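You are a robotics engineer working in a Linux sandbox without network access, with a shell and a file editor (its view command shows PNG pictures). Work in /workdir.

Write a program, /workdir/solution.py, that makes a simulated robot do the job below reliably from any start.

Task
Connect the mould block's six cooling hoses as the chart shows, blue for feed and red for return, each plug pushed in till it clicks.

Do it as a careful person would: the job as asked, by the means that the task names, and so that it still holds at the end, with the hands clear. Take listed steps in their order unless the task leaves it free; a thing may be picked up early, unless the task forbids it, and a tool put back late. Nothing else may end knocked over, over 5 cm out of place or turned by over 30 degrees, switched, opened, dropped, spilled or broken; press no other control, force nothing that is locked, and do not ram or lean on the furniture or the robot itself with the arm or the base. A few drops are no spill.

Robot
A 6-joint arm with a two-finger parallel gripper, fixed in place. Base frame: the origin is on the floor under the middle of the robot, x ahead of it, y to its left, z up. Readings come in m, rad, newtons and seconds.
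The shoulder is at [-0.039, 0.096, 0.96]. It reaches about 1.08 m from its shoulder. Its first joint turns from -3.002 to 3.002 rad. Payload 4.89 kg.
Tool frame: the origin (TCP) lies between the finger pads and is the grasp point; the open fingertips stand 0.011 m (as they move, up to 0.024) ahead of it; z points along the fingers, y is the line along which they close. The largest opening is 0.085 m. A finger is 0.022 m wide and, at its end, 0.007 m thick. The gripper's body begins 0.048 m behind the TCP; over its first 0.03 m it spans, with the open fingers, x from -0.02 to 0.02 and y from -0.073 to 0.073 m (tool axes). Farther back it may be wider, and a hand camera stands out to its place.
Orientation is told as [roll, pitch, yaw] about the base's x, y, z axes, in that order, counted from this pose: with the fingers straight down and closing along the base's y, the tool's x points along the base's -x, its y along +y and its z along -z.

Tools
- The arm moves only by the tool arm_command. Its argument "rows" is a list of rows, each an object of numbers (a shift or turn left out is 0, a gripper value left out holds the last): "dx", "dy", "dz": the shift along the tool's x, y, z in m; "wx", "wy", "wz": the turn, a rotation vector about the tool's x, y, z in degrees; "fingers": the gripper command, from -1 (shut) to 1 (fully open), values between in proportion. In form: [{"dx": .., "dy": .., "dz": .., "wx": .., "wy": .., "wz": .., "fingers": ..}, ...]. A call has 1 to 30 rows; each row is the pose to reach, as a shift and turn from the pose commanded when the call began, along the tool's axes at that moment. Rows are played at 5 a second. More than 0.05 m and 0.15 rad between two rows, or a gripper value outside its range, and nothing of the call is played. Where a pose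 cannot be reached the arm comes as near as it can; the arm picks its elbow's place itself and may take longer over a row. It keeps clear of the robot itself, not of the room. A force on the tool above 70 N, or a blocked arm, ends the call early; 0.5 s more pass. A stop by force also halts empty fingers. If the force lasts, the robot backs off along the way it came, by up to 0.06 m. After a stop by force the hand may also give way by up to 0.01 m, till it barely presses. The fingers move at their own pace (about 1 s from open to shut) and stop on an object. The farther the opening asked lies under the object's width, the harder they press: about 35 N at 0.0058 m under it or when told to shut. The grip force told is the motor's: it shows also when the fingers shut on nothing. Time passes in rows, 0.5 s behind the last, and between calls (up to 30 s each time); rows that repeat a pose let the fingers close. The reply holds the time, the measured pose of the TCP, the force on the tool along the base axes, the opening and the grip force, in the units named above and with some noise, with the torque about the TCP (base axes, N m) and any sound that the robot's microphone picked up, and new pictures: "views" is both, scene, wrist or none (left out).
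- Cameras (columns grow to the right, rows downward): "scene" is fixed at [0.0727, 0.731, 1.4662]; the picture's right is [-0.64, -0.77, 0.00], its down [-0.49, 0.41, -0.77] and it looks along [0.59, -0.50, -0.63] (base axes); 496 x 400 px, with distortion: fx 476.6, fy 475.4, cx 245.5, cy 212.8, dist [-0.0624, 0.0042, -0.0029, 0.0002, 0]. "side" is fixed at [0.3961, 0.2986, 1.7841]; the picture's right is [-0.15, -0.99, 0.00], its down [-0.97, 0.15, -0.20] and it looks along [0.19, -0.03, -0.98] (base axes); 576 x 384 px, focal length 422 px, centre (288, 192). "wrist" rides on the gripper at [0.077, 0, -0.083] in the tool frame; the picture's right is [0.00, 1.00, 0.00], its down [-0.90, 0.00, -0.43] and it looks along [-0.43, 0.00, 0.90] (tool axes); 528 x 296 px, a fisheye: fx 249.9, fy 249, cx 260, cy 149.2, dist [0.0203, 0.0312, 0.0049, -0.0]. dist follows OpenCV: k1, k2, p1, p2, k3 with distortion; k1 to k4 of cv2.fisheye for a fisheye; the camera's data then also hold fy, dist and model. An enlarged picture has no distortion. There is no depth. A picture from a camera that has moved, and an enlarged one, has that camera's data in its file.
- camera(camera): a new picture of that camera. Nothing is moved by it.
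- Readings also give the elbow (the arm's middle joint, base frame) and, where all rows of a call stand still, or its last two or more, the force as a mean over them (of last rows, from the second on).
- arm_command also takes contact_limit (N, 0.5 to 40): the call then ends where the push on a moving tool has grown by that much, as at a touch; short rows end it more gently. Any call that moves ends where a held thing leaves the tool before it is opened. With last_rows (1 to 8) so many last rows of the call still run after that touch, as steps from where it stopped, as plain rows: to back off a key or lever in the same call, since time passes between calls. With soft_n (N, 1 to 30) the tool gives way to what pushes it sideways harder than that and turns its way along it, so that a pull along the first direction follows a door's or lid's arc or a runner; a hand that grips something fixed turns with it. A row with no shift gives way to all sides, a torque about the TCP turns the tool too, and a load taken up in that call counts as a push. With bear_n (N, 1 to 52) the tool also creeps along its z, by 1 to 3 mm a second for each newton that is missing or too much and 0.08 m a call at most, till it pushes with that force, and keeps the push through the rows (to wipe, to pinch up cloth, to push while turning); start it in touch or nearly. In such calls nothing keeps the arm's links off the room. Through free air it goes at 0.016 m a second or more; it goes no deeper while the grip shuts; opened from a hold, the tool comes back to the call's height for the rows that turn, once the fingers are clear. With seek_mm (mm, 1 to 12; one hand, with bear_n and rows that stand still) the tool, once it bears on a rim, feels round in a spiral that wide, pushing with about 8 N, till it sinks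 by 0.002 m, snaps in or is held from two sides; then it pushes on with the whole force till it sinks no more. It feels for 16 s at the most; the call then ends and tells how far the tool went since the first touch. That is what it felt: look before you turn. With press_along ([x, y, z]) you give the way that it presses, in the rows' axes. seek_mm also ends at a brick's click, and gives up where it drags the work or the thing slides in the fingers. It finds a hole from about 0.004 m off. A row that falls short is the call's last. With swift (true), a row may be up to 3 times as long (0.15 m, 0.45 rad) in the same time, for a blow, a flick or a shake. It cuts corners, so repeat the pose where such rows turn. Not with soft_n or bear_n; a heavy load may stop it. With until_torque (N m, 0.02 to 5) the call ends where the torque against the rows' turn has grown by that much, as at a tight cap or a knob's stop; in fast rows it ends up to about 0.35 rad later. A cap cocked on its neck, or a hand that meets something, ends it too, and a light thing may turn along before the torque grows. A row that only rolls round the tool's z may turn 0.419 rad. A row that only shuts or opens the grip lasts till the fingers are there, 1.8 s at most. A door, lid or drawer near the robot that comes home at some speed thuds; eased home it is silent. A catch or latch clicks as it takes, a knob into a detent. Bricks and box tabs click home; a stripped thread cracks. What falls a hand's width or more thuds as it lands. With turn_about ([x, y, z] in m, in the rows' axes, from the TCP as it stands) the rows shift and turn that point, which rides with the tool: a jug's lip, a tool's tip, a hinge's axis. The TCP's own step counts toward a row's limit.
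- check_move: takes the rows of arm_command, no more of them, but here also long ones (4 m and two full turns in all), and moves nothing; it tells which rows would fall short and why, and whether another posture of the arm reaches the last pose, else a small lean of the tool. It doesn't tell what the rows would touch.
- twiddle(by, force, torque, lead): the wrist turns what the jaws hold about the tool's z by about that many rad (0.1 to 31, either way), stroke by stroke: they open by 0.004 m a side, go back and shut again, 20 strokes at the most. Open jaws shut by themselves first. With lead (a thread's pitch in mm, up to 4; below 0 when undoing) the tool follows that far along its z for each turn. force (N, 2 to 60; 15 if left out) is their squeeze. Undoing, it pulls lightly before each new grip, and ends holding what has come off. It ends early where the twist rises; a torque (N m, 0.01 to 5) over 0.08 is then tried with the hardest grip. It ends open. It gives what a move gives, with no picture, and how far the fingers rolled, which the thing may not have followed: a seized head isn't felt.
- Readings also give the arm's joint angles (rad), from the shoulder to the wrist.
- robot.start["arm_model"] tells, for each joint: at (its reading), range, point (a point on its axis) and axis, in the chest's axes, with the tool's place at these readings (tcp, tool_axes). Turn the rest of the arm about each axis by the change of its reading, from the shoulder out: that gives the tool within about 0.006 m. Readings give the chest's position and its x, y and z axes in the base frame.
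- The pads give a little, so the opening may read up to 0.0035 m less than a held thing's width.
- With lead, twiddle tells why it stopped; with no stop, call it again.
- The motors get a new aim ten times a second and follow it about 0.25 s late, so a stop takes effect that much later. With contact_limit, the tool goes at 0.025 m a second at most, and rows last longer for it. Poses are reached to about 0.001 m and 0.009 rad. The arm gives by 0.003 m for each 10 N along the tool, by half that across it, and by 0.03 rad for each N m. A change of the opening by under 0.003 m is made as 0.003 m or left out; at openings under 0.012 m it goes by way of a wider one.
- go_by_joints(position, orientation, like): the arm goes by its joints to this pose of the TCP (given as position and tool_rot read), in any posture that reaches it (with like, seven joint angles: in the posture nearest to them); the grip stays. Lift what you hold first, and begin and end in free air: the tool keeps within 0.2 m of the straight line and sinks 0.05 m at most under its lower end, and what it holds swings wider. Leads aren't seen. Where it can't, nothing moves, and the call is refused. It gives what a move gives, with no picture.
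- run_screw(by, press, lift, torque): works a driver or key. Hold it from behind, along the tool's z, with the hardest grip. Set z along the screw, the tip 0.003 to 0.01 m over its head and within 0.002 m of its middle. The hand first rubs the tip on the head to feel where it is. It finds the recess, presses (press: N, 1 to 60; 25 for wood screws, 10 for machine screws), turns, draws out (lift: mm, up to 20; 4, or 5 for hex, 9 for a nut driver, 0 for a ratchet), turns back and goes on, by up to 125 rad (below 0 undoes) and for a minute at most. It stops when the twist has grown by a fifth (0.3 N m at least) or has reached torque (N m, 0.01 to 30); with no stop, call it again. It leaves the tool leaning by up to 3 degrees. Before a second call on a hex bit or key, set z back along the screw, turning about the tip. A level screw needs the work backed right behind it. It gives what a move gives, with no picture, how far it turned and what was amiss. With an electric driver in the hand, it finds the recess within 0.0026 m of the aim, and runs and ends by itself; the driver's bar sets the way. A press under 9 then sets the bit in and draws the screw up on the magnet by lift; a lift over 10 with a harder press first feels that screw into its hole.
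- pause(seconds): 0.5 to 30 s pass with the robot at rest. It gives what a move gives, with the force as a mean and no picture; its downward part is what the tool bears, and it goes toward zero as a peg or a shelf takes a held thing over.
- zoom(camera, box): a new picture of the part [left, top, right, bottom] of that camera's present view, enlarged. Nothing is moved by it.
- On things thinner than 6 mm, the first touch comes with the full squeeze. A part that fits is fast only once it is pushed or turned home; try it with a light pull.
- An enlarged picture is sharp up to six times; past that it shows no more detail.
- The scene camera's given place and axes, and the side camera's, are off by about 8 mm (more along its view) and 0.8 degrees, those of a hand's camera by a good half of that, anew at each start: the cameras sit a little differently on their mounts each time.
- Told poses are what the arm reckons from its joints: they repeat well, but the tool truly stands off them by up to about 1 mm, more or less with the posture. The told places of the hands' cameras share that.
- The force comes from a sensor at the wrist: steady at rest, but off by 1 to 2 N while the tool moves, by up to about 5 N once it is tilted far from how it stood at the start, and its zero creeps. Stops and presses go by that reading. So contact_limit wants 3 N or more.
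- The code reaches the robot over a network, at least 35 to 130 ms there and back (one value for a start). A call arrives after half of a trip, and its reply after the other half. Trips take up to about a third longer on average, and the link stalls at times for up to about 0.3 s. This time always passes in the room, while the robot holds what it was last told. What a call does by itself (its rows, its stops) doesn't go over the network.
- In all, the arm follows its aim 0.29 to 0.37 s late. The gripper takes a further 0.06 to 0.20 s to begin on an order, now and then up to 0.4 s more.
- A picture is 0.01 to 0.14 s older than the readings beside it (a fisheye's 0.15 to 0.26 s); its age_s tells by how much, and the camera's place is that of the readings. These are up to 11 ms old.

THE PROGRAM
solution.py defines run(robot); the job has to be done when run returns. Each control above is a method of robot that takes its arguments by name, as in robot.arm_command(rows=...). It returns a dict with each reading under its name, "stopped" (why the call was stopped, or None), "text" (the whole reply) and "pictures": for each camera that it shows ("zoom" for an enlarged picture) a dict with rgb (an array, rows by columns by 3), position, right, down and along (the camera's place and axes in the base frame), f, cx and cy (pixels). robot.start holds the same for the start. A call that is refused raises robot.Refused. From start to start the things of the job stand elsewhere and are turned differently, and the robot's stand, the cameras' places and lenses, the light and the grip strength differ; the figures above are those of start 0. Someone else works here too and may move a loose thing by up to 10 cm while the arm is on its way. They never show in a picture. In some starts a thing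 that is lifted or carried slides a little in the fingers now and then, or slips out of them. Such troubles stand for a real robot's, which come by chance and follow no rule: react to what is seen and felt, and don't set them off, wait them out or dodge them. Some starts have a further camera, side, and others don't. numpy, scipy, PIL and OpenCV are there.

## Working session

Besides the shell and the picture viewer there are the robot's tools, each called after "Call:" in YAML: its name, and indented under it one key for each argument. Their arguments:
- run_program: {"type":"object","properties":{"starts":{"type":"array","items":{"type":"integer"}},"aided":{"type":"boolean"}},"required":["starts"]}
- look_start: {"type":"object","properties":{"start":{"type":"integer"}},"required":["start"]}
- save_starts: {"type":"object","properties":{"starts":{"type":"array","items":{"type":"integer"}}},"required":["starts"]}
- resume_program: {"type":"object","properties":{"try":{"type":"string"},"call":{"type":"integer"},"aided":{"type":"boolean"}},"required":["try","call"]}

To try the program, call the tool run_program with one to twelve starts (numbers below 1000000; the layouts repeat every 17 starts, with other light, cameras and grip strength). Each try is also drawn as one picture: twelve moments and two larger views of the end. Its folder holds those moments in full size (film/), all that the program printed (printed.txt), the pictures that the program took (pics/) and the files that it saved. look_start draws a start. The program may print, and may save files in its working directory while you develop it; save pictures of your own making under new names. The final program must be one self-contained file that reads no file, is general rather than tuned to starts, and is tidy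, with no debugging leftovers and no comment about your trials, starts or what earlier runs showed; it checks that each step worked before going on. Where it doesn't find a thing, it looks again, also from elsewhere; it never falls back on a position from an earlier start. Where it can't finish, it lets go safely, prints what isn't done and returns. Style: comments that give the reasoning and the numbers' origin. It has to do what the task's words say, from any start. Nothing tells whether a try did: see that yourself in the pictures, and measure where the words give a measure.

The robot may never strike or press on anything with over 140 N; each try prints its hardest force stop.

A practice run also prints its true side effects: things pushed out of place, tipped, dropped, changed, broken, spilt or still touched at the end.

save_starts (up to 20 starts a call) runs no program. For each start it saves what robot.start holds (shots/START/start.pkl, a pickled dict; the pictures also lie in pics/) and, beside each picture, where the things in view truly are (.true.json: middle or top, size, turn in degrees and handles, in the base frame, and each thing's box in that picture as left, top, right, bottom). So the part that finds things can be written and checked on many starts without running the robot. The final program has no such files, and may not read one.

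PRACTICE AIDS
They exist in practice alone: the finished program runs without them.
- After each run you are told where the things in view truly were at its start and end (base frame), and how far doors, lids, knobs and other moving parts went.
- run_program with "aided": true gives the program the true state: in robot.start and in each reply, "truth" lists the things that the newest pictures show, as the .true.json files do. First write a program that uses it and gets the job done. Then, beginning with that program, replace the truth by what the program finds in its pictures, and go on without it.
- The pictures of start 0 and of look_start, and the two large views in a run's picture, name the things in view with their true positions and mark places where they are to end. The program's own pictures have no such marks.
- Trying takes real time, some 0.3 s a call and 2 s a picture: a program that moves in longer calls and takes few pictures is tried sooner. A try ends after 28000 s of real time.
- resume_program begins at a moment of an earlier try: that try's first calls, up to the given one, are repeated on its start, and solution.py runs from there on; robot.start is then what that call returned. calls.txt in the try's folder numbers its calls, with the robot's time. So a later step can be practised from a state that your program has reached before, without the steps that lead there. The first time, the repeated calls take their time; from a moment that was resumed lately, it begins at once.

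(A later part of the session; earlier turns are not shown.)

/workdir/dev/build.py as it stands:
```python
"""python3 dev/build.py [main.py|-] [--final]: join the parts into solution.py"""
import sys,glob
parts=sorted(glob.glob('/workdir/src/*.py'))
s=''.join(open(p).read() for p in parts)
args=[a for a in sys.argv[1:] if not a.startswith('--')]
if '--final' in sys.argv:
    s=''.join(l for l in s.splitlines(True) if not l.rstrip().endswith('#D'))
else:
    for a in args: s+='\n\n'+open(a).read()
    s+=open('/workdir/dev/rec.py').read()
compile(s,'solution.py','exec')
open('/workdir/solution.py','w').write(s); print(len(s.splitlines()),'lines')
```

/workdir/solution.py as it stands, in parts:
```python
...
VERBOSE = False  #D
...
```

Call:
run_program:
  starts: [0,1,2,4,6,8,9,11]
  aided: true

```text
start 0: the program ran to its end; ended at 857 s after 399 calls; force stops 0; side effects: none; picture: runs/026_start0/film.png
truly, at the start (base frame, m): blue hose middle [0.558, 0.585, 0.745]; blue hose plug middle [0.662, 0.564, 0.748], turned 65.0 degrees; blue hose plug middle [0.641, 0.519, 0.748], turned 65.0 degrees; blue hose middle [0.575, 0.426, 0.745]; blue hose plug middle [0.682, 0.426, 0.748], turned 77.0 degrees; blue hose plug middle [0.67, 0.377, 0.748], turned 77.0 degrees; blue hose middle [0.564, 0.278, 0.745]; blue hose plug middle [0.657, 0.33, 0.748], turned 106.0 degrees; blue hose plug middle [0.671, 0.282, 0.748], turned 106.0 degrees; red hose middle [0.586, 0.205, 0.747]; red hose plug middle [0.688, 0.232, 0.748], turned 91.0 degrees; red hose plug middle [0.69, 0.182, 0.749], turned 91.0 degrees; red hose middle [0.581, 0.143, 0.748]; red hose plug middle [0.675, 0.102, 0.749], turned 54.0 degrees; red hose plug middle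 [0.661, 0.076, 0.748], turned 63.0 degrees; red hose middle [0.595, -0.042, 0.745]
truly, at the end (base frame, m): blue hose middle [0.64, 0.402, 0.783]; blue hose plug middle [0.747, 0.425, 0.788], turned 90.0 degrees; blue hose plug middle [0.74, 0.375, 0.788], turned 92.0 degrees; blue hose middle [0.651, 0.424, 0.775]; blue hose plug middle [0.747, 0.515, 0.788], turned 91.0 degrees; blue hose plug middle [0.741, 0.331, 0.788], turned 90.0 degrees; blue hose middle [0.65, 0.378, 0.777]; blue hose plug middle [0.747, 0.469, 0.788], turned 92.0 degrees; blue hose plug middle [0.742, 0.286, 0.788], turned 89.0 degrees; red hose middle [0.663, 0.116, 0.776]; red hose plug middle [0.743, 0.239, 0.788], turned 94.0 degrees; red hose plug middle [0.747, -0.004, 0.788], turned 88.0 degrees; red hose middle [0.644, 0.093, 0.786]; red hose plug middle [0.747, 0.04, 0.788], turned -90.0 degrees; red hose plug middle [0.745, 0.15, 0.788], turned -88.0 degrees; red hose middle [0.644, 0.138, 0.78]
All six hoses are connected as the chart shows.

start 1: the program ran to its end; ended at 954 s after 434 calls; force stops 0; side effects: none; picture: runs/026_start1/film.png
truly, at the start (base frame, m): blue hose middle [0.617, 0.415, 0.745]; blue hose plug middle [0.723, 0.411, 0.748], turned 74.0 degrees; blue hose plug middle [0.71, 0.363, 0.748], turned 75.0 degrees; blue hose middle [0.733, 0.319, 0.745]; blue hose plug middle [0.829, 0.366, 0.748], turned 103.0 degrees; blue hose plug middle [0.84, 0.318, 0.748], turned 103.0 degrees; blue hose middle [0.713, 0.185, 0.745]; blue hose plug middle [0.813, 0.223, 0.748], turned 97.0 degrees; blue hose plug middle [0.819, 0.174, 0.748], turned 98.0 degrees; red hose middle [0.73, 0.077, 0.745]; red hose plug middle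 [0.825, 0.123, 0.748], turned 102.0 degrees; red hose plug middle [0.836, 0.074, 0.748], turned 103.0 degrees; red hose middle [0.662, -0.016, 0.745]; red hose plug middle [0.76, 0.024, 0.748], turned 99.0 degrees; red hose plug middle [0.768, -0.025, 0.748], turned 99.0 degrees; red hose middle [0.663, -0.094, 0.745]
truly, at the end (base frame, m): blue hose middle [0.802, 0.293, 0.782]; blue hose plug middle [0.897, 0.325, 0.788], turned 90.0 degrees; blue hose plug middle [0.913, 0.264, 0.788], turned 86.0 degrees; blue hose middle [0.812, 0.315, 0.774]; blue hose plug middle [0.897, 0.415, 0.788], turned 92.0 degrees; blue hose plug middle [0.91, 0.22, 0.788], turned 85.0 degrees; blue hose middle [0.81, 0.272, 0.777]; blue hose plug middle [0.897, 0.37, 0.788], turned 92.0 degrees; blue hose plug middle [0.907, 0.175, 0.788], turned 84.0 degrees; red hose middle [0.817, 0.014, 0.775]; red hose plug middle [0.904, 0.128, 0.788], turned 89.0 degrees; red hose plug middle [0.897, -0.104, 0.788], turned 88.0 degrees; red hose middle [0.798, 0.038, 0.778]; red hose plug middle [0.902, 0.084, 0.788], turned 87.0 degrees; red hose plug middle [0.897, -0.015, 0.788], turned 90.0 degrees; red hose middle [0.796, -0.008, 0.781]
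All six hoses are connected as the chart shows.

start 2: the program ran to its end; ended at 928 s after 442 calls; force stops 0; side effects: none; picture: runs/026_start2/film.png
truly, at the start (base frame, m): blue hose middle [0.644, 0.447, 0.745]; blue hose plug middle [0.744, 0.482, 0.748], turned 96.0 degrees; blue hose plug middle [0.75, 0.433, 0.748], turned 96.0 degrees; blue hose middle [0.66, 0.349, 0.745]; blue hose plug middle [0.765, 0.369, 0.748], turned 87.0 degrees; blue hose plug middle [0.762, 0.319, 0.748], turned 87.0 degrees; blue hose middle [0.745, 0.245, 0.748]; blue hose plug middle [0.84, 0.286, 0.748], turned 101.0 degrees; blue hose plug middle [0.85, 0.255, 0.748], turned 106.0 degrees; red hose middle [0.773, 0.195, 0.748]; red hose plug middle [0.877, 0.172, 0.749], turned 65.0 degrees; red hose plug middle [0.855, 0.128, 0.748], turned 65.0 degrees; red hose middle [0.717, 0.081, 0.745]; red hose plug middle [0.823, 0.072, 0.748], turned 72.0 degrees; red hose plug middle [0.807, 0.024, 0.748], turned 72.0 degrees; red hose middle [0.646, -0.087, 0.745]
truly, at the end (base frame, m): blue hose middle [0.805, 0.319, 0.777]; blue hose plug middle [0.897, 0.419, 0.788], turned 91.0 degrees; blue hose plug middle [0.896, 0.22, 0.788], turned 89.0 degrees; blue hose middle [0.805, 0.365, 0.774]; blue hose plug middle [0.897, 0.464, 0.788], turned 92.0 degrees; blue hose plug middle [0.895, 0.265, 0.788], turned 88.0 degrees; blue hose middle [0.792, 0.342, 0.781]; blue hose plug middle [0.897, 0.375, 0.788], turned 90.0 degrees; blue hose plug middle [0.895, 0.309, 0.788], turned 91.0 degrees; red hose middle [0.795, 0.036, 0.78]; red hose plug middle [0.897, 0.084, 0.788], turned 91.0 degrees; red hose plug middle [0.897, -0.01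, 0.788], turned 90.0 degrees; red hose middle [0.811, 0.058, 0.775]; red hose plug middle [0.896, 0.173, 0.788], turned 93.0 degrees; red hose plug middle [0.897, -0.054, 0.788], turned 88.0 degrees; red hose middle [0.795, 0.081, 0.778]
All six hoses are connected as the chart shows.

start 4: the program ran to its end; ended at 990 s after 444 calls; force stops 0; side effects: none; picture: runs/026_start4/film.png
truly, at the start (base frame, m): blue hose middle [0.72, 0.589, 0.749]; blue hose plug middle [0.821, 0.587, 0.75], turned -83.0 degrees; blue hose plug middle [0.817, 0.559, 0.749], turned -115.0 degrees; blue hose middle [0.67, 0.446, 0.745]; blue hose plug middle [0.776, 0.451, 0.748], turned 79.0 degrees; blue hose plug middle [0.767, 0.396, 0.748], turned 76.0 degrees; blue hose middle [0.68, 0.348, 0.745]; blue hose plug middle [0.783, 0.322, 0.748], turned 62.0 degrees; blue hose plug middle [0.76, 0.277, 0.748], turned 62.0 degrees; red hose middle [0.675, 0.207, 0.745]; red hose plug middle [0.781, 0.216, 0.748], turned 81.0 degrees; red hose plug middle [0.773, 0.166, 0.748], turned 81.0 degrees; red hose middle [0.683, 0.085, 0.745]; red hose plug middle [0.785, 0.116, 0.748], turned 93.0 degrees; red hose plug middle [0.787, 0.066, 0.748], turned 93.0 degrees; red hose middle [0.672, -0.002, 0.745]
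truly, at the end (base frame, m): blue hose middle [0.743, 0.397, 0.787]; blue hose plug middle [0.847, 0.367, 0.788], turned -90.0 degrees; blue hose plug middle [0.847, 0.425, 0.788], turned -90.0 degrees; blue hose middle [0.754, 0.419, 0.776]; blue hose plug middle [0.847, 0.514, 0.788], turned 92.0 degrees; blue hose plug middle [0.847, 0.323, 0.788], turned 88.0 degrees; blue hose middle [0.754, 0.374, 0.779]; blue hose plug middle [0.847, 0.469, 0.788], turned 92.0 degrees; blue hose plug middle [0.847, 0.278, 0.788], turned 88.0 degrees; red hose middle [0.763, 0.114, 0.775]; red hose plug middle [0.847, 0.231, 0.788], turned 93.0 degrees; red hose plug middle [0.847, -0.004, 0.788], turned 88.0 degrees; red hose middle [0.745, 0.091, 0.786]; red hose plug middle [0.847, 0.04, 0.788], turned -90.0 degrees; red hose plug middle [0.847, 0.142, 0.788], turned -89.0 degrees; red hose middle [0.745, 0.135, 0.78]
All six hoses are connected as the chart shows.

start 6: the program ran to its end; ended at 1160 s after 504 calls; force stops 0; side effects: none; picture: runs/026_start6/film.png
truly, at the start (base frame, m): blue hose middle [0.532, 0.628, 0.745]; blue hose plug middle [0.638, 0.624, 0.748], turned 74.0 degrees; blue hose plug middle [0.625, 0.575, 0.748], turned 74.0 degrees; blue hose middle [0.567, 0.462, 0.745]; blue hose plug middle [0.652, 0.525, 0.748], turned 113.0 degrees; blue hose plug middle [0.673, 0.476, 0.748], turned 111.0 degrees; blue hose middle [0.6, 0.398, 0.747]; blue hose plug middle [0.706, 0.402, 0.749], turned 79.0 degrees; blue hose plug middle [0.699, 0.36, 0.748], turned 83.0 degrees; red hose middle [0.543, 0.334, 0.745]; red hose plug middle [0.649, 0.33, 0.748], turned 74.0 degrees; red hose plug middle [0.635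, 0.281, 0.748], turned 74.0 degrees; red hose middle [0.593, 0.176, 0.753]; red hose plug middle [0.69, 0.213, 0.749], turned 97.0 degrees; red hose plug middle [0.698, 0.182, 0.748], turned 105.0 degrees; red hose middle [0.529, 0.131, 0.747]
truly, at the end (base frame, m): blue hose middle [0.655, 0.517, 0.773]; blue hose plug middle [0.747, 0.614, 0.788], turned 92.0 degrees; blue hose plug middle [0.747, 0.425, 0.788], turned 93.0 degrees; blue hose middle [0.642, 0.495, 0.78]; blue hose plug middle [0.747, 0.525, 0.788], turned 90.0 degrees; blue hose plug middle [0.743, 0.469, 0.788], turned 96.0 degrees; blue hose middle [0.657, 0.472, 0.776]; blue hose plug middle [0.747, 0.569, 0.788], turned 92.0 degrees; blue hose plug middle [0.751, 0.381, 0.788], turned 93.0 degrees; red hose middle [0.668, 0.214, 0.776]; red hose plug middle [0.756, 0.334, 0.788], turned 98.0 degrees; red hose plug middle [0.747, 0.096, 0.788], turned 88.0 degrees; red hose middle [0.654, 0.194, 0.78]; red hose plug middle [0.764, 0.245, 0.788], turned 96.0 degrees; red hose plug middle [0.747, 0.14, 0.788], turned 90.0 degrees; red hose middle [0.652, 0.24, 0.778]
All six hoses are connected as the chart shows.

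start 8: the program ran to its end; ended at 954 s after 442 calls; force stops 0; side effects: none; picture: runs/026_start8/film.png
truly, at the start (base frame, m): blue hose middle [0.634, 0.472, 0.754]; blue hose plug middle [0.734, 0.461, 0.749], turned -90.0 degrees; blue hose plug middle [0.718, 0.417, 0.749], turned -132.0 degrees; blue hose middle [0.68, 0.42, 0.745]; blue hose plug middle [0.783, 0.391, 0.748], turned 60.0 degrees; blue hose plug middle [0.759, 0.347, 0.748], turned 61.0 degrees; blue hose middle [0.634, 0.234, 0.745]; blue hose plug middle [0.73, 0.28, 0.748], turned 102.0 degrees; blue hose plug middle [0.74, 0.231, 0.748], turned 102.0 degrees; red hose middle [0.644, 0.142, 0.745]; red hose plug middle [0.742, 0.18, 0.748], turned 98.0 degrees; red hose plug middle [0.749, 0.132, 0.748], turned 98.0 degrees; red hose middle [0.708, 0.07, 0.745]; red hose plug middle [0.815, 0.067, 0.748], turned 75.0 degrees; red hose plug middle [0.801, 0.019, 0.748], turned 75.0 degrees; red hose middle [0.574, -0.041, 0.745]
truly, at the end (base frame, m): blue hose middle [0.762, 0.367, 0.775]; blue hose plug middle [0.847, 0.464, 0.788], turned -87.0 degrees; blue hose plug middle [0.847, 0.274, 0.788], turned -92.0 degrees; blue hose middle [0.743, 0.347, 0.791]; blue hose plug middle [0.846, 0.375, 0.788], turned 90.0 degrees; blue hose plug middle [0.847, 0.318, 0.788], turned 90.0 degrees; blue hose middle [0.754, 0.326, 0.78]; blue hose plug middle [0.847, 0.42, 0.788], turned 91.0 degrees; blue hose plug middle [0.847, 0.229, 0.788], turned 88.0 degrees; red hose middle [0.745, 0.086, 0.778]; red hose plug middle [0.847, 0.137, 0.788], turned 91.0 degrees; red hose plug middle [0.847, 0.036, 0.788], turned 89.0 degrees; red hose middle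 [0.763, 0.064, 0.775]; red hose plug middle [0.847, 0.182, 0.788], turned 93.0 degrees; red hose plug middle [0.847, -0.054, 0.788], turned 87.0 degrees; red hose middle [0.745, 0.041, 0.781]
All six hoses are connected as the chart shows.

start 9: the program ran to its end; ended at 825 s after 392 calls; force stops 0; side effects: none; picture: runs/026_start9/film.png
truly, at the start (base frame, m): blue hose middle [0.527, 0.442, 0.745]; blue hose plug middle [0.633, 0.442, 0.748], turned 76.0 degrees; blue hose plug middle [0.621, 0.393, 0.748], turned 77.0 degrees; blue hose middle [0.482, 0.251, 0.745]; blue hose plug middle [0.588, 0.26, 0.748], turned 81.0 degrees; blue hose plug middle [0.58, 0.21, 0.748], turned 81.0 degrees; blue hose middle [0.576, 0.189, 0.748]; blue hose plug middle [0.676, 0.22, 0.749], turned 93.0 degrees; blue hose plug middle [0.681, 0.17, 0.749], turned 95.0 degrees; red hose middle [0.528, 0.116, 0.745]; red hose plug middle [0.633, 0.132, 0.748], turned 85.0 degrees; red hose plug middle [0.629, 0.082, 0.748], turned 85.0 degrees; red hose middle [0.574, -0.047, 0.745]; red hose plug middle [0.656, 0.022, 0.748], turned 117.0 degrees; red hose plug middle [0.678, -0.023, 0.748], turned 117.0 degrees; red hose middle [0.611, -0.151, 0.745]
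truly, at the end (base frame, m): blue hose middle [0.654, 0.319, 0.777]; blue hose plug middle [0.747, 0.414, 0.788], turned 92.0 degrees; blue hose plug middle [0.747, 0.223, 0.788], turned 89.0 degrees; blue hose middle [0.643, 0.297, 0.784]; blue hose plug middle [0.747, 0.325, 0.788], turned 90.0 degrees; blue hose plug middle [0.747, 0.268, 0.788], turned 90.0 degrees; blue hose middle [0.652, 0.274, 0.781]; blue hose plug middle [0.747, 0.369, 0.788], turned 92.0 degrees; blue hose plug middle [0.747, 0.178, 0.788], turned 88.0 degrees; red hose middle [0.645, 0.037, 0.778]; red hose plug middle [0.747, 0.087, 0.788], turned 91.0 degrees; red hose plug middle [0.747, -0.015, 0.788], turned 89.0 degrees; red hose middle [0.663, 0.013, 0.775]; red hose plug middle [0.747, 0.131, 0.788], turned 93.0 degrees; red hose plug middle [0.747, -0.104, 0.788], turned 87.0 degrees; red hose middle [0.645, -0.009, 0.781]
All six hoses are connected as the chart shows.

start 11: the program ran to its end; ended at 789 s after 372 calls; force stops 0; side effects: none; picture: runs/026_start11/film.png
truly, at the start (base frame, m): blue hose middle [0.595, 0.587, 0.745]; blue hose plug middle [0.701, 0.576, 0.748], turned 71.0 degrees; blue hose plug middle [0.685, 0.528, 0.748], turned 71.0 degrees; blue hose middle [0.594, 0.479, 0.745]; blue hose plug middle [0.7, 0.474, 0.748], turned 74.0 degrees; blue hose plug middle [0.686, 0.426, 0.748], turned 74.0 degrees; blue hose middle [0.655, 0.345, 0.745]; blue hose plug middle [0.759, 0.369, 0.748], turned 89.0 degrees; blue hose plug middle [0.759, 0.319, 0.748], turned 89.0 degrees; red hose middle [0.582, 0.27, 0.745]; red hose plug middle [0.687, 0.284, 0.748], turned 84.0 degrees; red hose plug middle [0.682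, 0.234, 0.748], turned 84.0 degrees; red hose middle [0.655, 0.131, 0.745]; red hose plug middle [0.751, 0.176, 0.748], turned 101.0 degrees; red hose plug middle [0.761, 0.127, 0.748], turned 102.0 degrees; red hose middle [0.648, 0.013, 0.745]
truly, at the end (base frame, m): blue hose middle [0.693, 0.447, 0.782]; blue hose plug middle [0.797, 0.475, 0.788], turned 90.0 degrees; blue hose plug middle [0.796, 0.422, 0.788], turned 94.0 degrees; blue hose middle [0.706, 0.469, 0.775]; blue hose plug middle [0.797, 0.565, 0.788], turned 92.0 degrees; blue hose plug middle [0.8, 0.378, 0.788], turned 93.0 degrees; blue hose middle [0.707, 0.423, 0.778]; blue hose plug middle [0.797, 0.52, 0.788], turned 92.0 degrees; blue hose plug middle [0.803, 0.333, 0.788], turned 92.0 degrees; red hose middle [0.702, 0.191, 0.778]; red hose plug middle [0.811, 0.242, 0.788], turned 95.0 degrees; red hose plug middle [0.797, 0.136, 0.788], turned 89.0 degrees; red hose middle [0.719, 0.165, 0.775]; red hose plug middle [0.806, 0.286, 0.788], turned 97.0 degrees; red hose plug middle [0.797, 0.046, 0.788], turned 88.0 degrees; red hose middle [0.704, 0.147, 0.781]
All six hoses are connected as the chart shows.
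```

```bash
cd /workdir && python3 dev/sum.py 026 | cut -c1-600 | sed 's/\[the held thing left the tool\]//g'; grep -H DROPPED runs/026*/notes.txt | cut -c1-120
```

```text
026_start0 D(-80) 6<-88,67> ASIDE@53 DROPPED@62 MISHAP@62 6<-102,46> 4(75) E<81,36> 5(110) ASIDE@150 @160:thud DROPPED@161 MISHAP@161 5(110) F<110,60> 1(-80) B<-93,33> 2(-75) C<-87,37> A(50) 3<39,23> |  hoses are connected as the chart shows.
026_start1 D(-110) 6<-95,47> DROPPED@63 MISHAP@63 6<-98,42> 4(70) E<78,34> BLOCKED@140 SEEK@142:5.6>10.5 5(105) F<106,50> BLOCKED@194 SEEK@196:5.8>10.7 B(110) 1<103,40> 2(-75) C<-88,39> 3(-55) A<-54,26> DROPPED@359 MISHAP@359 A<-32,11> ASIDE@367 A<-103,47> ASIDE@385 A<-154,121> |  hoses are connected as the chart shows.
026_start2 D(-110) @32:thud DROPPED@33 MISHAP@33 6(80) D<91,34> DROPPED@80 MISHAP@80 D<93,31> NOCLICK PUSH@116:D/4.1 E(-80) 4<-88,37> 5(105) ASIDE@190 5(105) F<102,46> 1(-80) B<-89,34> C(110) 2<131,62> A(60) 3<46,26> BLOCKED@426 |  hoses are connected as the chart shows.
026_start4 D(-75) 6<-92,38> BLOCKED@65 SEEK@67:5.4>10.7 4(75) BLOCKED@94 SEEK@96:6.0>9.7 E<80,35> BLOCKED@121 SEEK@123:6.0>11.0 5(105) ASIDE@133 5(105) ASIDE@153 5(105) BLOCKED@190 SEEK@192:6.1>9.8 F<109,58> BLOCKED@217 1(-80) B<-84,28> C(110) 2<127,60> 3(-55) @356:thud DROPPED@357 MISHAP@357 A(55) @375:thud DROPPED@376 MISHAP@376 A(55) 3<56,28> BLOCKED@427 SEEK@429:5.6>9.4 |  hoses are connected as the chart shows.
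026_start6 D(-80) 6<-94,24> DROPPED@62 MISHAP@62 6<-97,18> ASIDE@72 6<-150,174> MISHAP@96[something is in the fingers' way] 6<-149,166> ASIDE@103 UNPLUG@103:D NOCLICK @111:pop @113:thud DROPPED@114 MISHAP@114 D(-80) 6<-94,24> BLOCKED@165 SEEK@167:5.7>9.6 E(-65) BLOCKED@195 4<-77,26> 5(105) ASIDE@232 5(105) BLOCKED@269 SEEK@271:5.6>9.8 F<107,57> BLOCKED@296 SEEK@298:5.4>10.6 B(75) BLOCKED@331 1<86,38> 2(-80) BLOCKED@386 C<-82,32> BLOCKED@411 SEEK@413:5.8>10.0 3(-60) ASIDE@425 A(50) 3<40,24> |  hoses are connected as the chart shows.
026_start8 D(-80) 6<-99,43> E(-80) 4<-92,43> BLOCKED@121 SEEK@123:5.6>10.7 5(105) BLOCKED@150 F<107,52> 1(-60) B<-36,28> 2(-75) DROPPED@261 MISHAP@261 C(110) 2<141,72> BLOCKED@313 SEEK@315:5.7>10.7 A(55) ASIDE@326 A(50) DOUBT@375 DOUBT@381 3<49,32> BLOCKED@407 SEEK@409:5.7>10.1 DOUBT@419 DOUBT@425 |  hoses are connected as the chart shows.
026_start9 6(80) BLOCKED@40 SEEK@42:6.3>10.3 D<91,36> 4(75) @86:thud DROPPED@87 MISHAP@87 4(70) @104:thud DROPPED@105 MISHAP@105 E(-80) 4<-88,39> 5(110) F<105,50> 1(-80) B<-90,32> C(110) 2<135,78> 3(-50) A<-58,28> BLOCKED@377 |  hoses are connected as the chart shows.
026_start11 6(80) D<93,36> E(-105) 4<-105,42> 5(105) F<110,58> 1(-80) B<-90,32> @224:thud DROPPED@225 MISHAP@225 B<-79,28> C(110) 2<120,65> 3(-55) A<-62,29> |  hoses are connected as the chart shows.
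runs/026_start0/notes.txt:[62] DROPPED at [0.6294, 0.1764, 0.8116] 0.0
runs/026_start0/notes.txt:[161] DROPPED at [0.4909, 0.2183, 1.0471] 0.0
runs/026_start1/notes.txt:[63] DROPPED at [0.8515, -0.1051, 0.8065] 0.0171
runs/026_start1/notes.txt:[359] DROPPED at [0.8667, 0.2615, 0.8036] 0.0
runs/026_start11/notes.txt:[225] DROPPED at [0.7569, 0.4007, 0.8575] 0.0
runs/026_start2/notes.txt:[33] DROPPED at [0.8008, 0.08, 0.8593] 0.0
runs/026_start2/notes.txt:[80] DROPPED at [0.8612, 0.0324, 0.7803] 0.0
runs/026_start4/notes.txt:[357] DROPPED at [0.8173, 0.4314, 0.8983] 0.0
runs/026_start4/notes.txt:[376] DROPPED at [0.8051, 0.3784, 1.0085] 0.0
runs/026_start6/notes.txt:[62] DROPPED at [0.708, 0.1293, 0.8596] 0.0167
runs/026_start6/notes.txt:[114] DROPPED at [0.6983, 0.3304, 0.8856] 0.0
runs/026_start8/notes.txt:[261] DROPPED at [0.8144, 0.4079, 0.9229] 0.0
runs/026_start9/notes.txt:[87] DROPPED at [0.6047, 0.0851, 0.8444] 0.0
runs/026_start9/notes.txt:[105] DROPPED at [0.6974, -0.1554, 0.8694] 0.0
```

```bash
cd /workdir && python3 dev/build.py --final && cat > dev/lint.py <<'EOF'
import ast,re,builtins,collections
s=open('/workdir/solution.py').read(); t=ast.parse(s)
loads=collections.Counter(n.id for n in ast.walk(t) if isinstance(n,ast.Name) and isinstance(n.ctx,ast.Load))
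attrs=collections.Counter(n.attr for n in ast.walk(t) if isinstance(n,ast.Attribute) and isinstance(n.ctx,ast.Load))
top=set()
for n in t.body:
    if isinstance(n,(ast.FunctionDef,ast.ClassDef)): top.add(n.name)
    elif isinstance(n,ast.Assign): top|={x.id for g in n.targets for x in ast.walk(g) if isinstance(x,ast.Name)}
    elif isinstance(n,(ast.Import,ast.ImportFrom)): top|={(a.asname or a.name) for a in n.names}
print('unused top',[n for n in top if not loads[n]])
print('unused methods',[f.name for c in t.body if isinstance(c,ast.ClassDef) for f in c.body if isinstance(f,ast.FunctionDef) and not attrs[f.name] and f.name!='__init__'])
print('unused attrs',{n.attr for n in ast.walk(t) if isinstance(n,ast.Attribute) and isinstance(n.ctx,ast.Store) and not attrs[n.attr]})
for f in ast.walk(t):
    if isinstance(f,ast.FunctionDef):
        st={n.id for n in ast.walk(f) if isinstance(n,ast.Name) and isinstance(n.ctx,ast.Store)}|{a.arg for a in f.args.args}
        ld={n.id for n in ast.walk(f) if isinstance(n,ast.Name) and isinstance(n.ctx,ast.Load)}
        if st-ld-{'_','self'}: print('unused local',f.name,st-ld-{'_','self'})
allst={n.id for n in ast.walk(t) if isinstance(n,ast.Name) and isinstance(n.ctx,ast.Store)}|{a.arg for n in ast.walk(t) if isinstance(n,ast.arguments) for a in n.args+[x for x in (n.vararg,n.kwarg) if x]}|{n.name for n in ast.walk(t) if isinstance(n,(ast.FunctionDef,ast.ExceptHandler))}
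print('undefined',[n for n in loads if n not in top|allst and not hasattr(builtins,n)])
print('leftovers',re.findall(r'.*(?:note\(|VERBOSE|open\(|truth|pickle|#D).*',s))
L=[(i+1,len(l)) for i,l in enumerate(s.splitlines()) if len(l)>120]; print(len(L),'long',max([l for _,l in L],default=0))
EOF
python3 dev/lint.py; grep -n -v '#D$' src/*.py | awk -F: '{l=$0; sub(/^[^:]*:[^:]*:/,"",l); if (length(l)>120) print $0}'
```

```text
1630 lines
unused top ['run']
unused methods []
unused attrs set()
unused local dark_spots {'count'}
unused local insert {'inward'}
undefined ['stride']
leftovers []
32 long 136
src/a_head.py:176:                t = np.maximum(self.tint("brass"), np.minimum(dark, 0.75) - 1.5 * (self.tint("blue") + self.tint("red")))
src/b_arm.py:75:        return self.span - np.linalg.norm(wrist - self.offset * across + self.knuckle * unit(np.cross(across, pose[1][:, 2])))
src/b_arm.py:80:        return [dict(zip(keys, map(float, np.r_[axes.T @ (p - place), Rotation.from_matrix(axes.T @ a).as_rotvec(True)])))
src/b_arm.py:108:            # A stop changes the aim by an untold amount. So count from the pose read, where the arm has settled unloaded.
src/c_rig.py:97:            out = abs((points - centre) @ np.array([inward, left_of(inward), UP]).T) - [depth / 2, half, PART_HEIGHT / 2]
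src/c_rig.py:184:    shapes = [cv2.GaussianBlur(cv2.resize(ink[:, cut], (20, 24), interpolation=cv2.INTER_AREA), (0, 0), 1) for cut in cuts]
src/c_rig.py:235:            links = [Link(read[k][0], *(list(labels)[n] for n in sorted(names[k:k + 2]))) for k in range(0, len(read), 2)]
src/d_hoses.py:110:        inner, outer = (sample(view.contrast, on_plug(view, centres, axes, points + k * step * across)) for k in (-1, 1))
src/d_hoses.py:169:        return (0.3 * colour_match(views, colour, *poses(x), nose=0) + edge_match(views, *poses(x), shape=SEATED_OUTLINE)
src/d_hoses.py:206:            plug = max(plug, fit_plug(views, Plug(plug.colour, plug.centre, -plug.axis), rig.bench, 0.001), key=lambda p: p.score)
src/d_hoses.py:288:        shared = sum((cdist(hoses[a][1], hoses[b][1]).min(1) < HOSE_R).mean() for a, b in itertools.combinations(pairs, 2))
src/e_hand.py:30:             (0.02, 0.02, 0.07, 0.072), (0.057, 0.045, 0.045, 0.1), (0.0, 0.108, 0.02, 0.095)]       # palm, body, camera
src/e_hand.py:63:WAYS = [(0.012, 0, 0), (0.007, 0, 0)] + [(0.007, side * 0.0015, side * roll) for side in (1, -1) for roll in (0, 0.09, 0.18)]
src/e_hand.py:77:        cost = max(0.004 - room, 0) + 0.05 * (0.012 - slack) + 0.3 * abs(aside) + 0.006 * abs(roll) + 2 * max(raised - 0.003, 0)
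src/e_hand.py:92:               key=lambda roll: hand_room(rig, hand_at(rig, name, LEAN - 0.04, roll), 2 * SLEEVE_R + 0.008) - 0.004 * abs(roll))
src/e_hand.py:121:        hold = hold_at(arm, rig, point, piece.axis, HOSE_R, piece.dip + 0.05, without(balls, plug.hose[k - 5:k + 6]), WAYS[:1])
src/e_hand.py:163:    likely = np.convolve(np.minimum(rooms, 0.015), [0.15, 0.2, 0.3, 0.2, 0.15], "valid")       # it lands 10 mm off or so
src/e_hand.py:208:        wants.append([min(0.012 if snared(plug, arches) else np.clip(0.008 - room_at(arm, rig, plug.centre, plug.axis, balls), 0, 0.012)
src/e_hand.py:237:        room = min(room_at(arm, rig, centre + creep * rig.ahead, level(rig.heading + heading), balls) for creep in creeps)
src/e_hand.py:274:            cv2.circle(hole, np.int32(view.project(mouth)), round((BORE / 2 + 0.002) * view.pixels_per_metre(mouth)), 1, -1)
src/e_hand.py:290:                steps = np.array([0.002, 0.0007, 0.002, 0.06, 0.01]) * [scale, min(scale, 1), scale, scale, min(scale, 1)]
src/f_fitter.py:85:        self.move(backed(self.arm.aim, 0.045), self.aloft(held.centre, height, held.heading, tilt), stride=0.005, contact_limit=SNAG)
src/f_fitter.py:111:        self.move(self.aloft(self.before(name), OVER, heading_of(self.rig.inward[name])), stride=0.005, contact_limit=SNAG)
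src/f_fitter.py:115:        self.move(backed(self.arm.aim, 0.02), self.arm.shifted(0.1 * (UP - self.rig.ahead)), stride=0.005, contact_limit=SNAG)
src/f_fitter.py:234:            if arm.go(backed(arm.aim, max(0.0, self.rig.bench + 0.17 - arm.aim[0][2])), stride=0.005, contact_limit=limit):
src/f_fitter.py:247:            stops = (self.grip.plug(arm.aim), self.origin) if math.dist(held.centre[:2], self.origin.centre[:2]) > 0.04 else ()
src/f_fitter.py:249:            arm.go(*way, self.grip.pose(self.origin.centre + 0.002 * UP, self.origin.axis), stride=0.005, contact_limit=8)
src/g_job.py:17:        self.links = sorted(links, key=lambda link: -round(math.dist(rig.sockets[link.left], rig.sockets[link.right]), 2))
src/g_job.py:34:        believed = [(plug.centre, plug.mate.centre) for plug in self.plugs if plug.mate and not (plug.socket and plug.tethered)]
src/g_job.py:57:        others += [seated(rig, plug.mate.socket)] if plug.tethered else [end for link in self.links for end in arch(rig, link)]
src/g_job.py:100:            later = [[other, other.mate or other] for k, other in enumerate(loose) if other in others and other.mate not in loose[:k]]
src/g_job.py:149:            return "doubt" if self.doubts < 3 else (self.unplug, max(ends, key=lambda plug: self.clicked.index(plug.socket)))
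```

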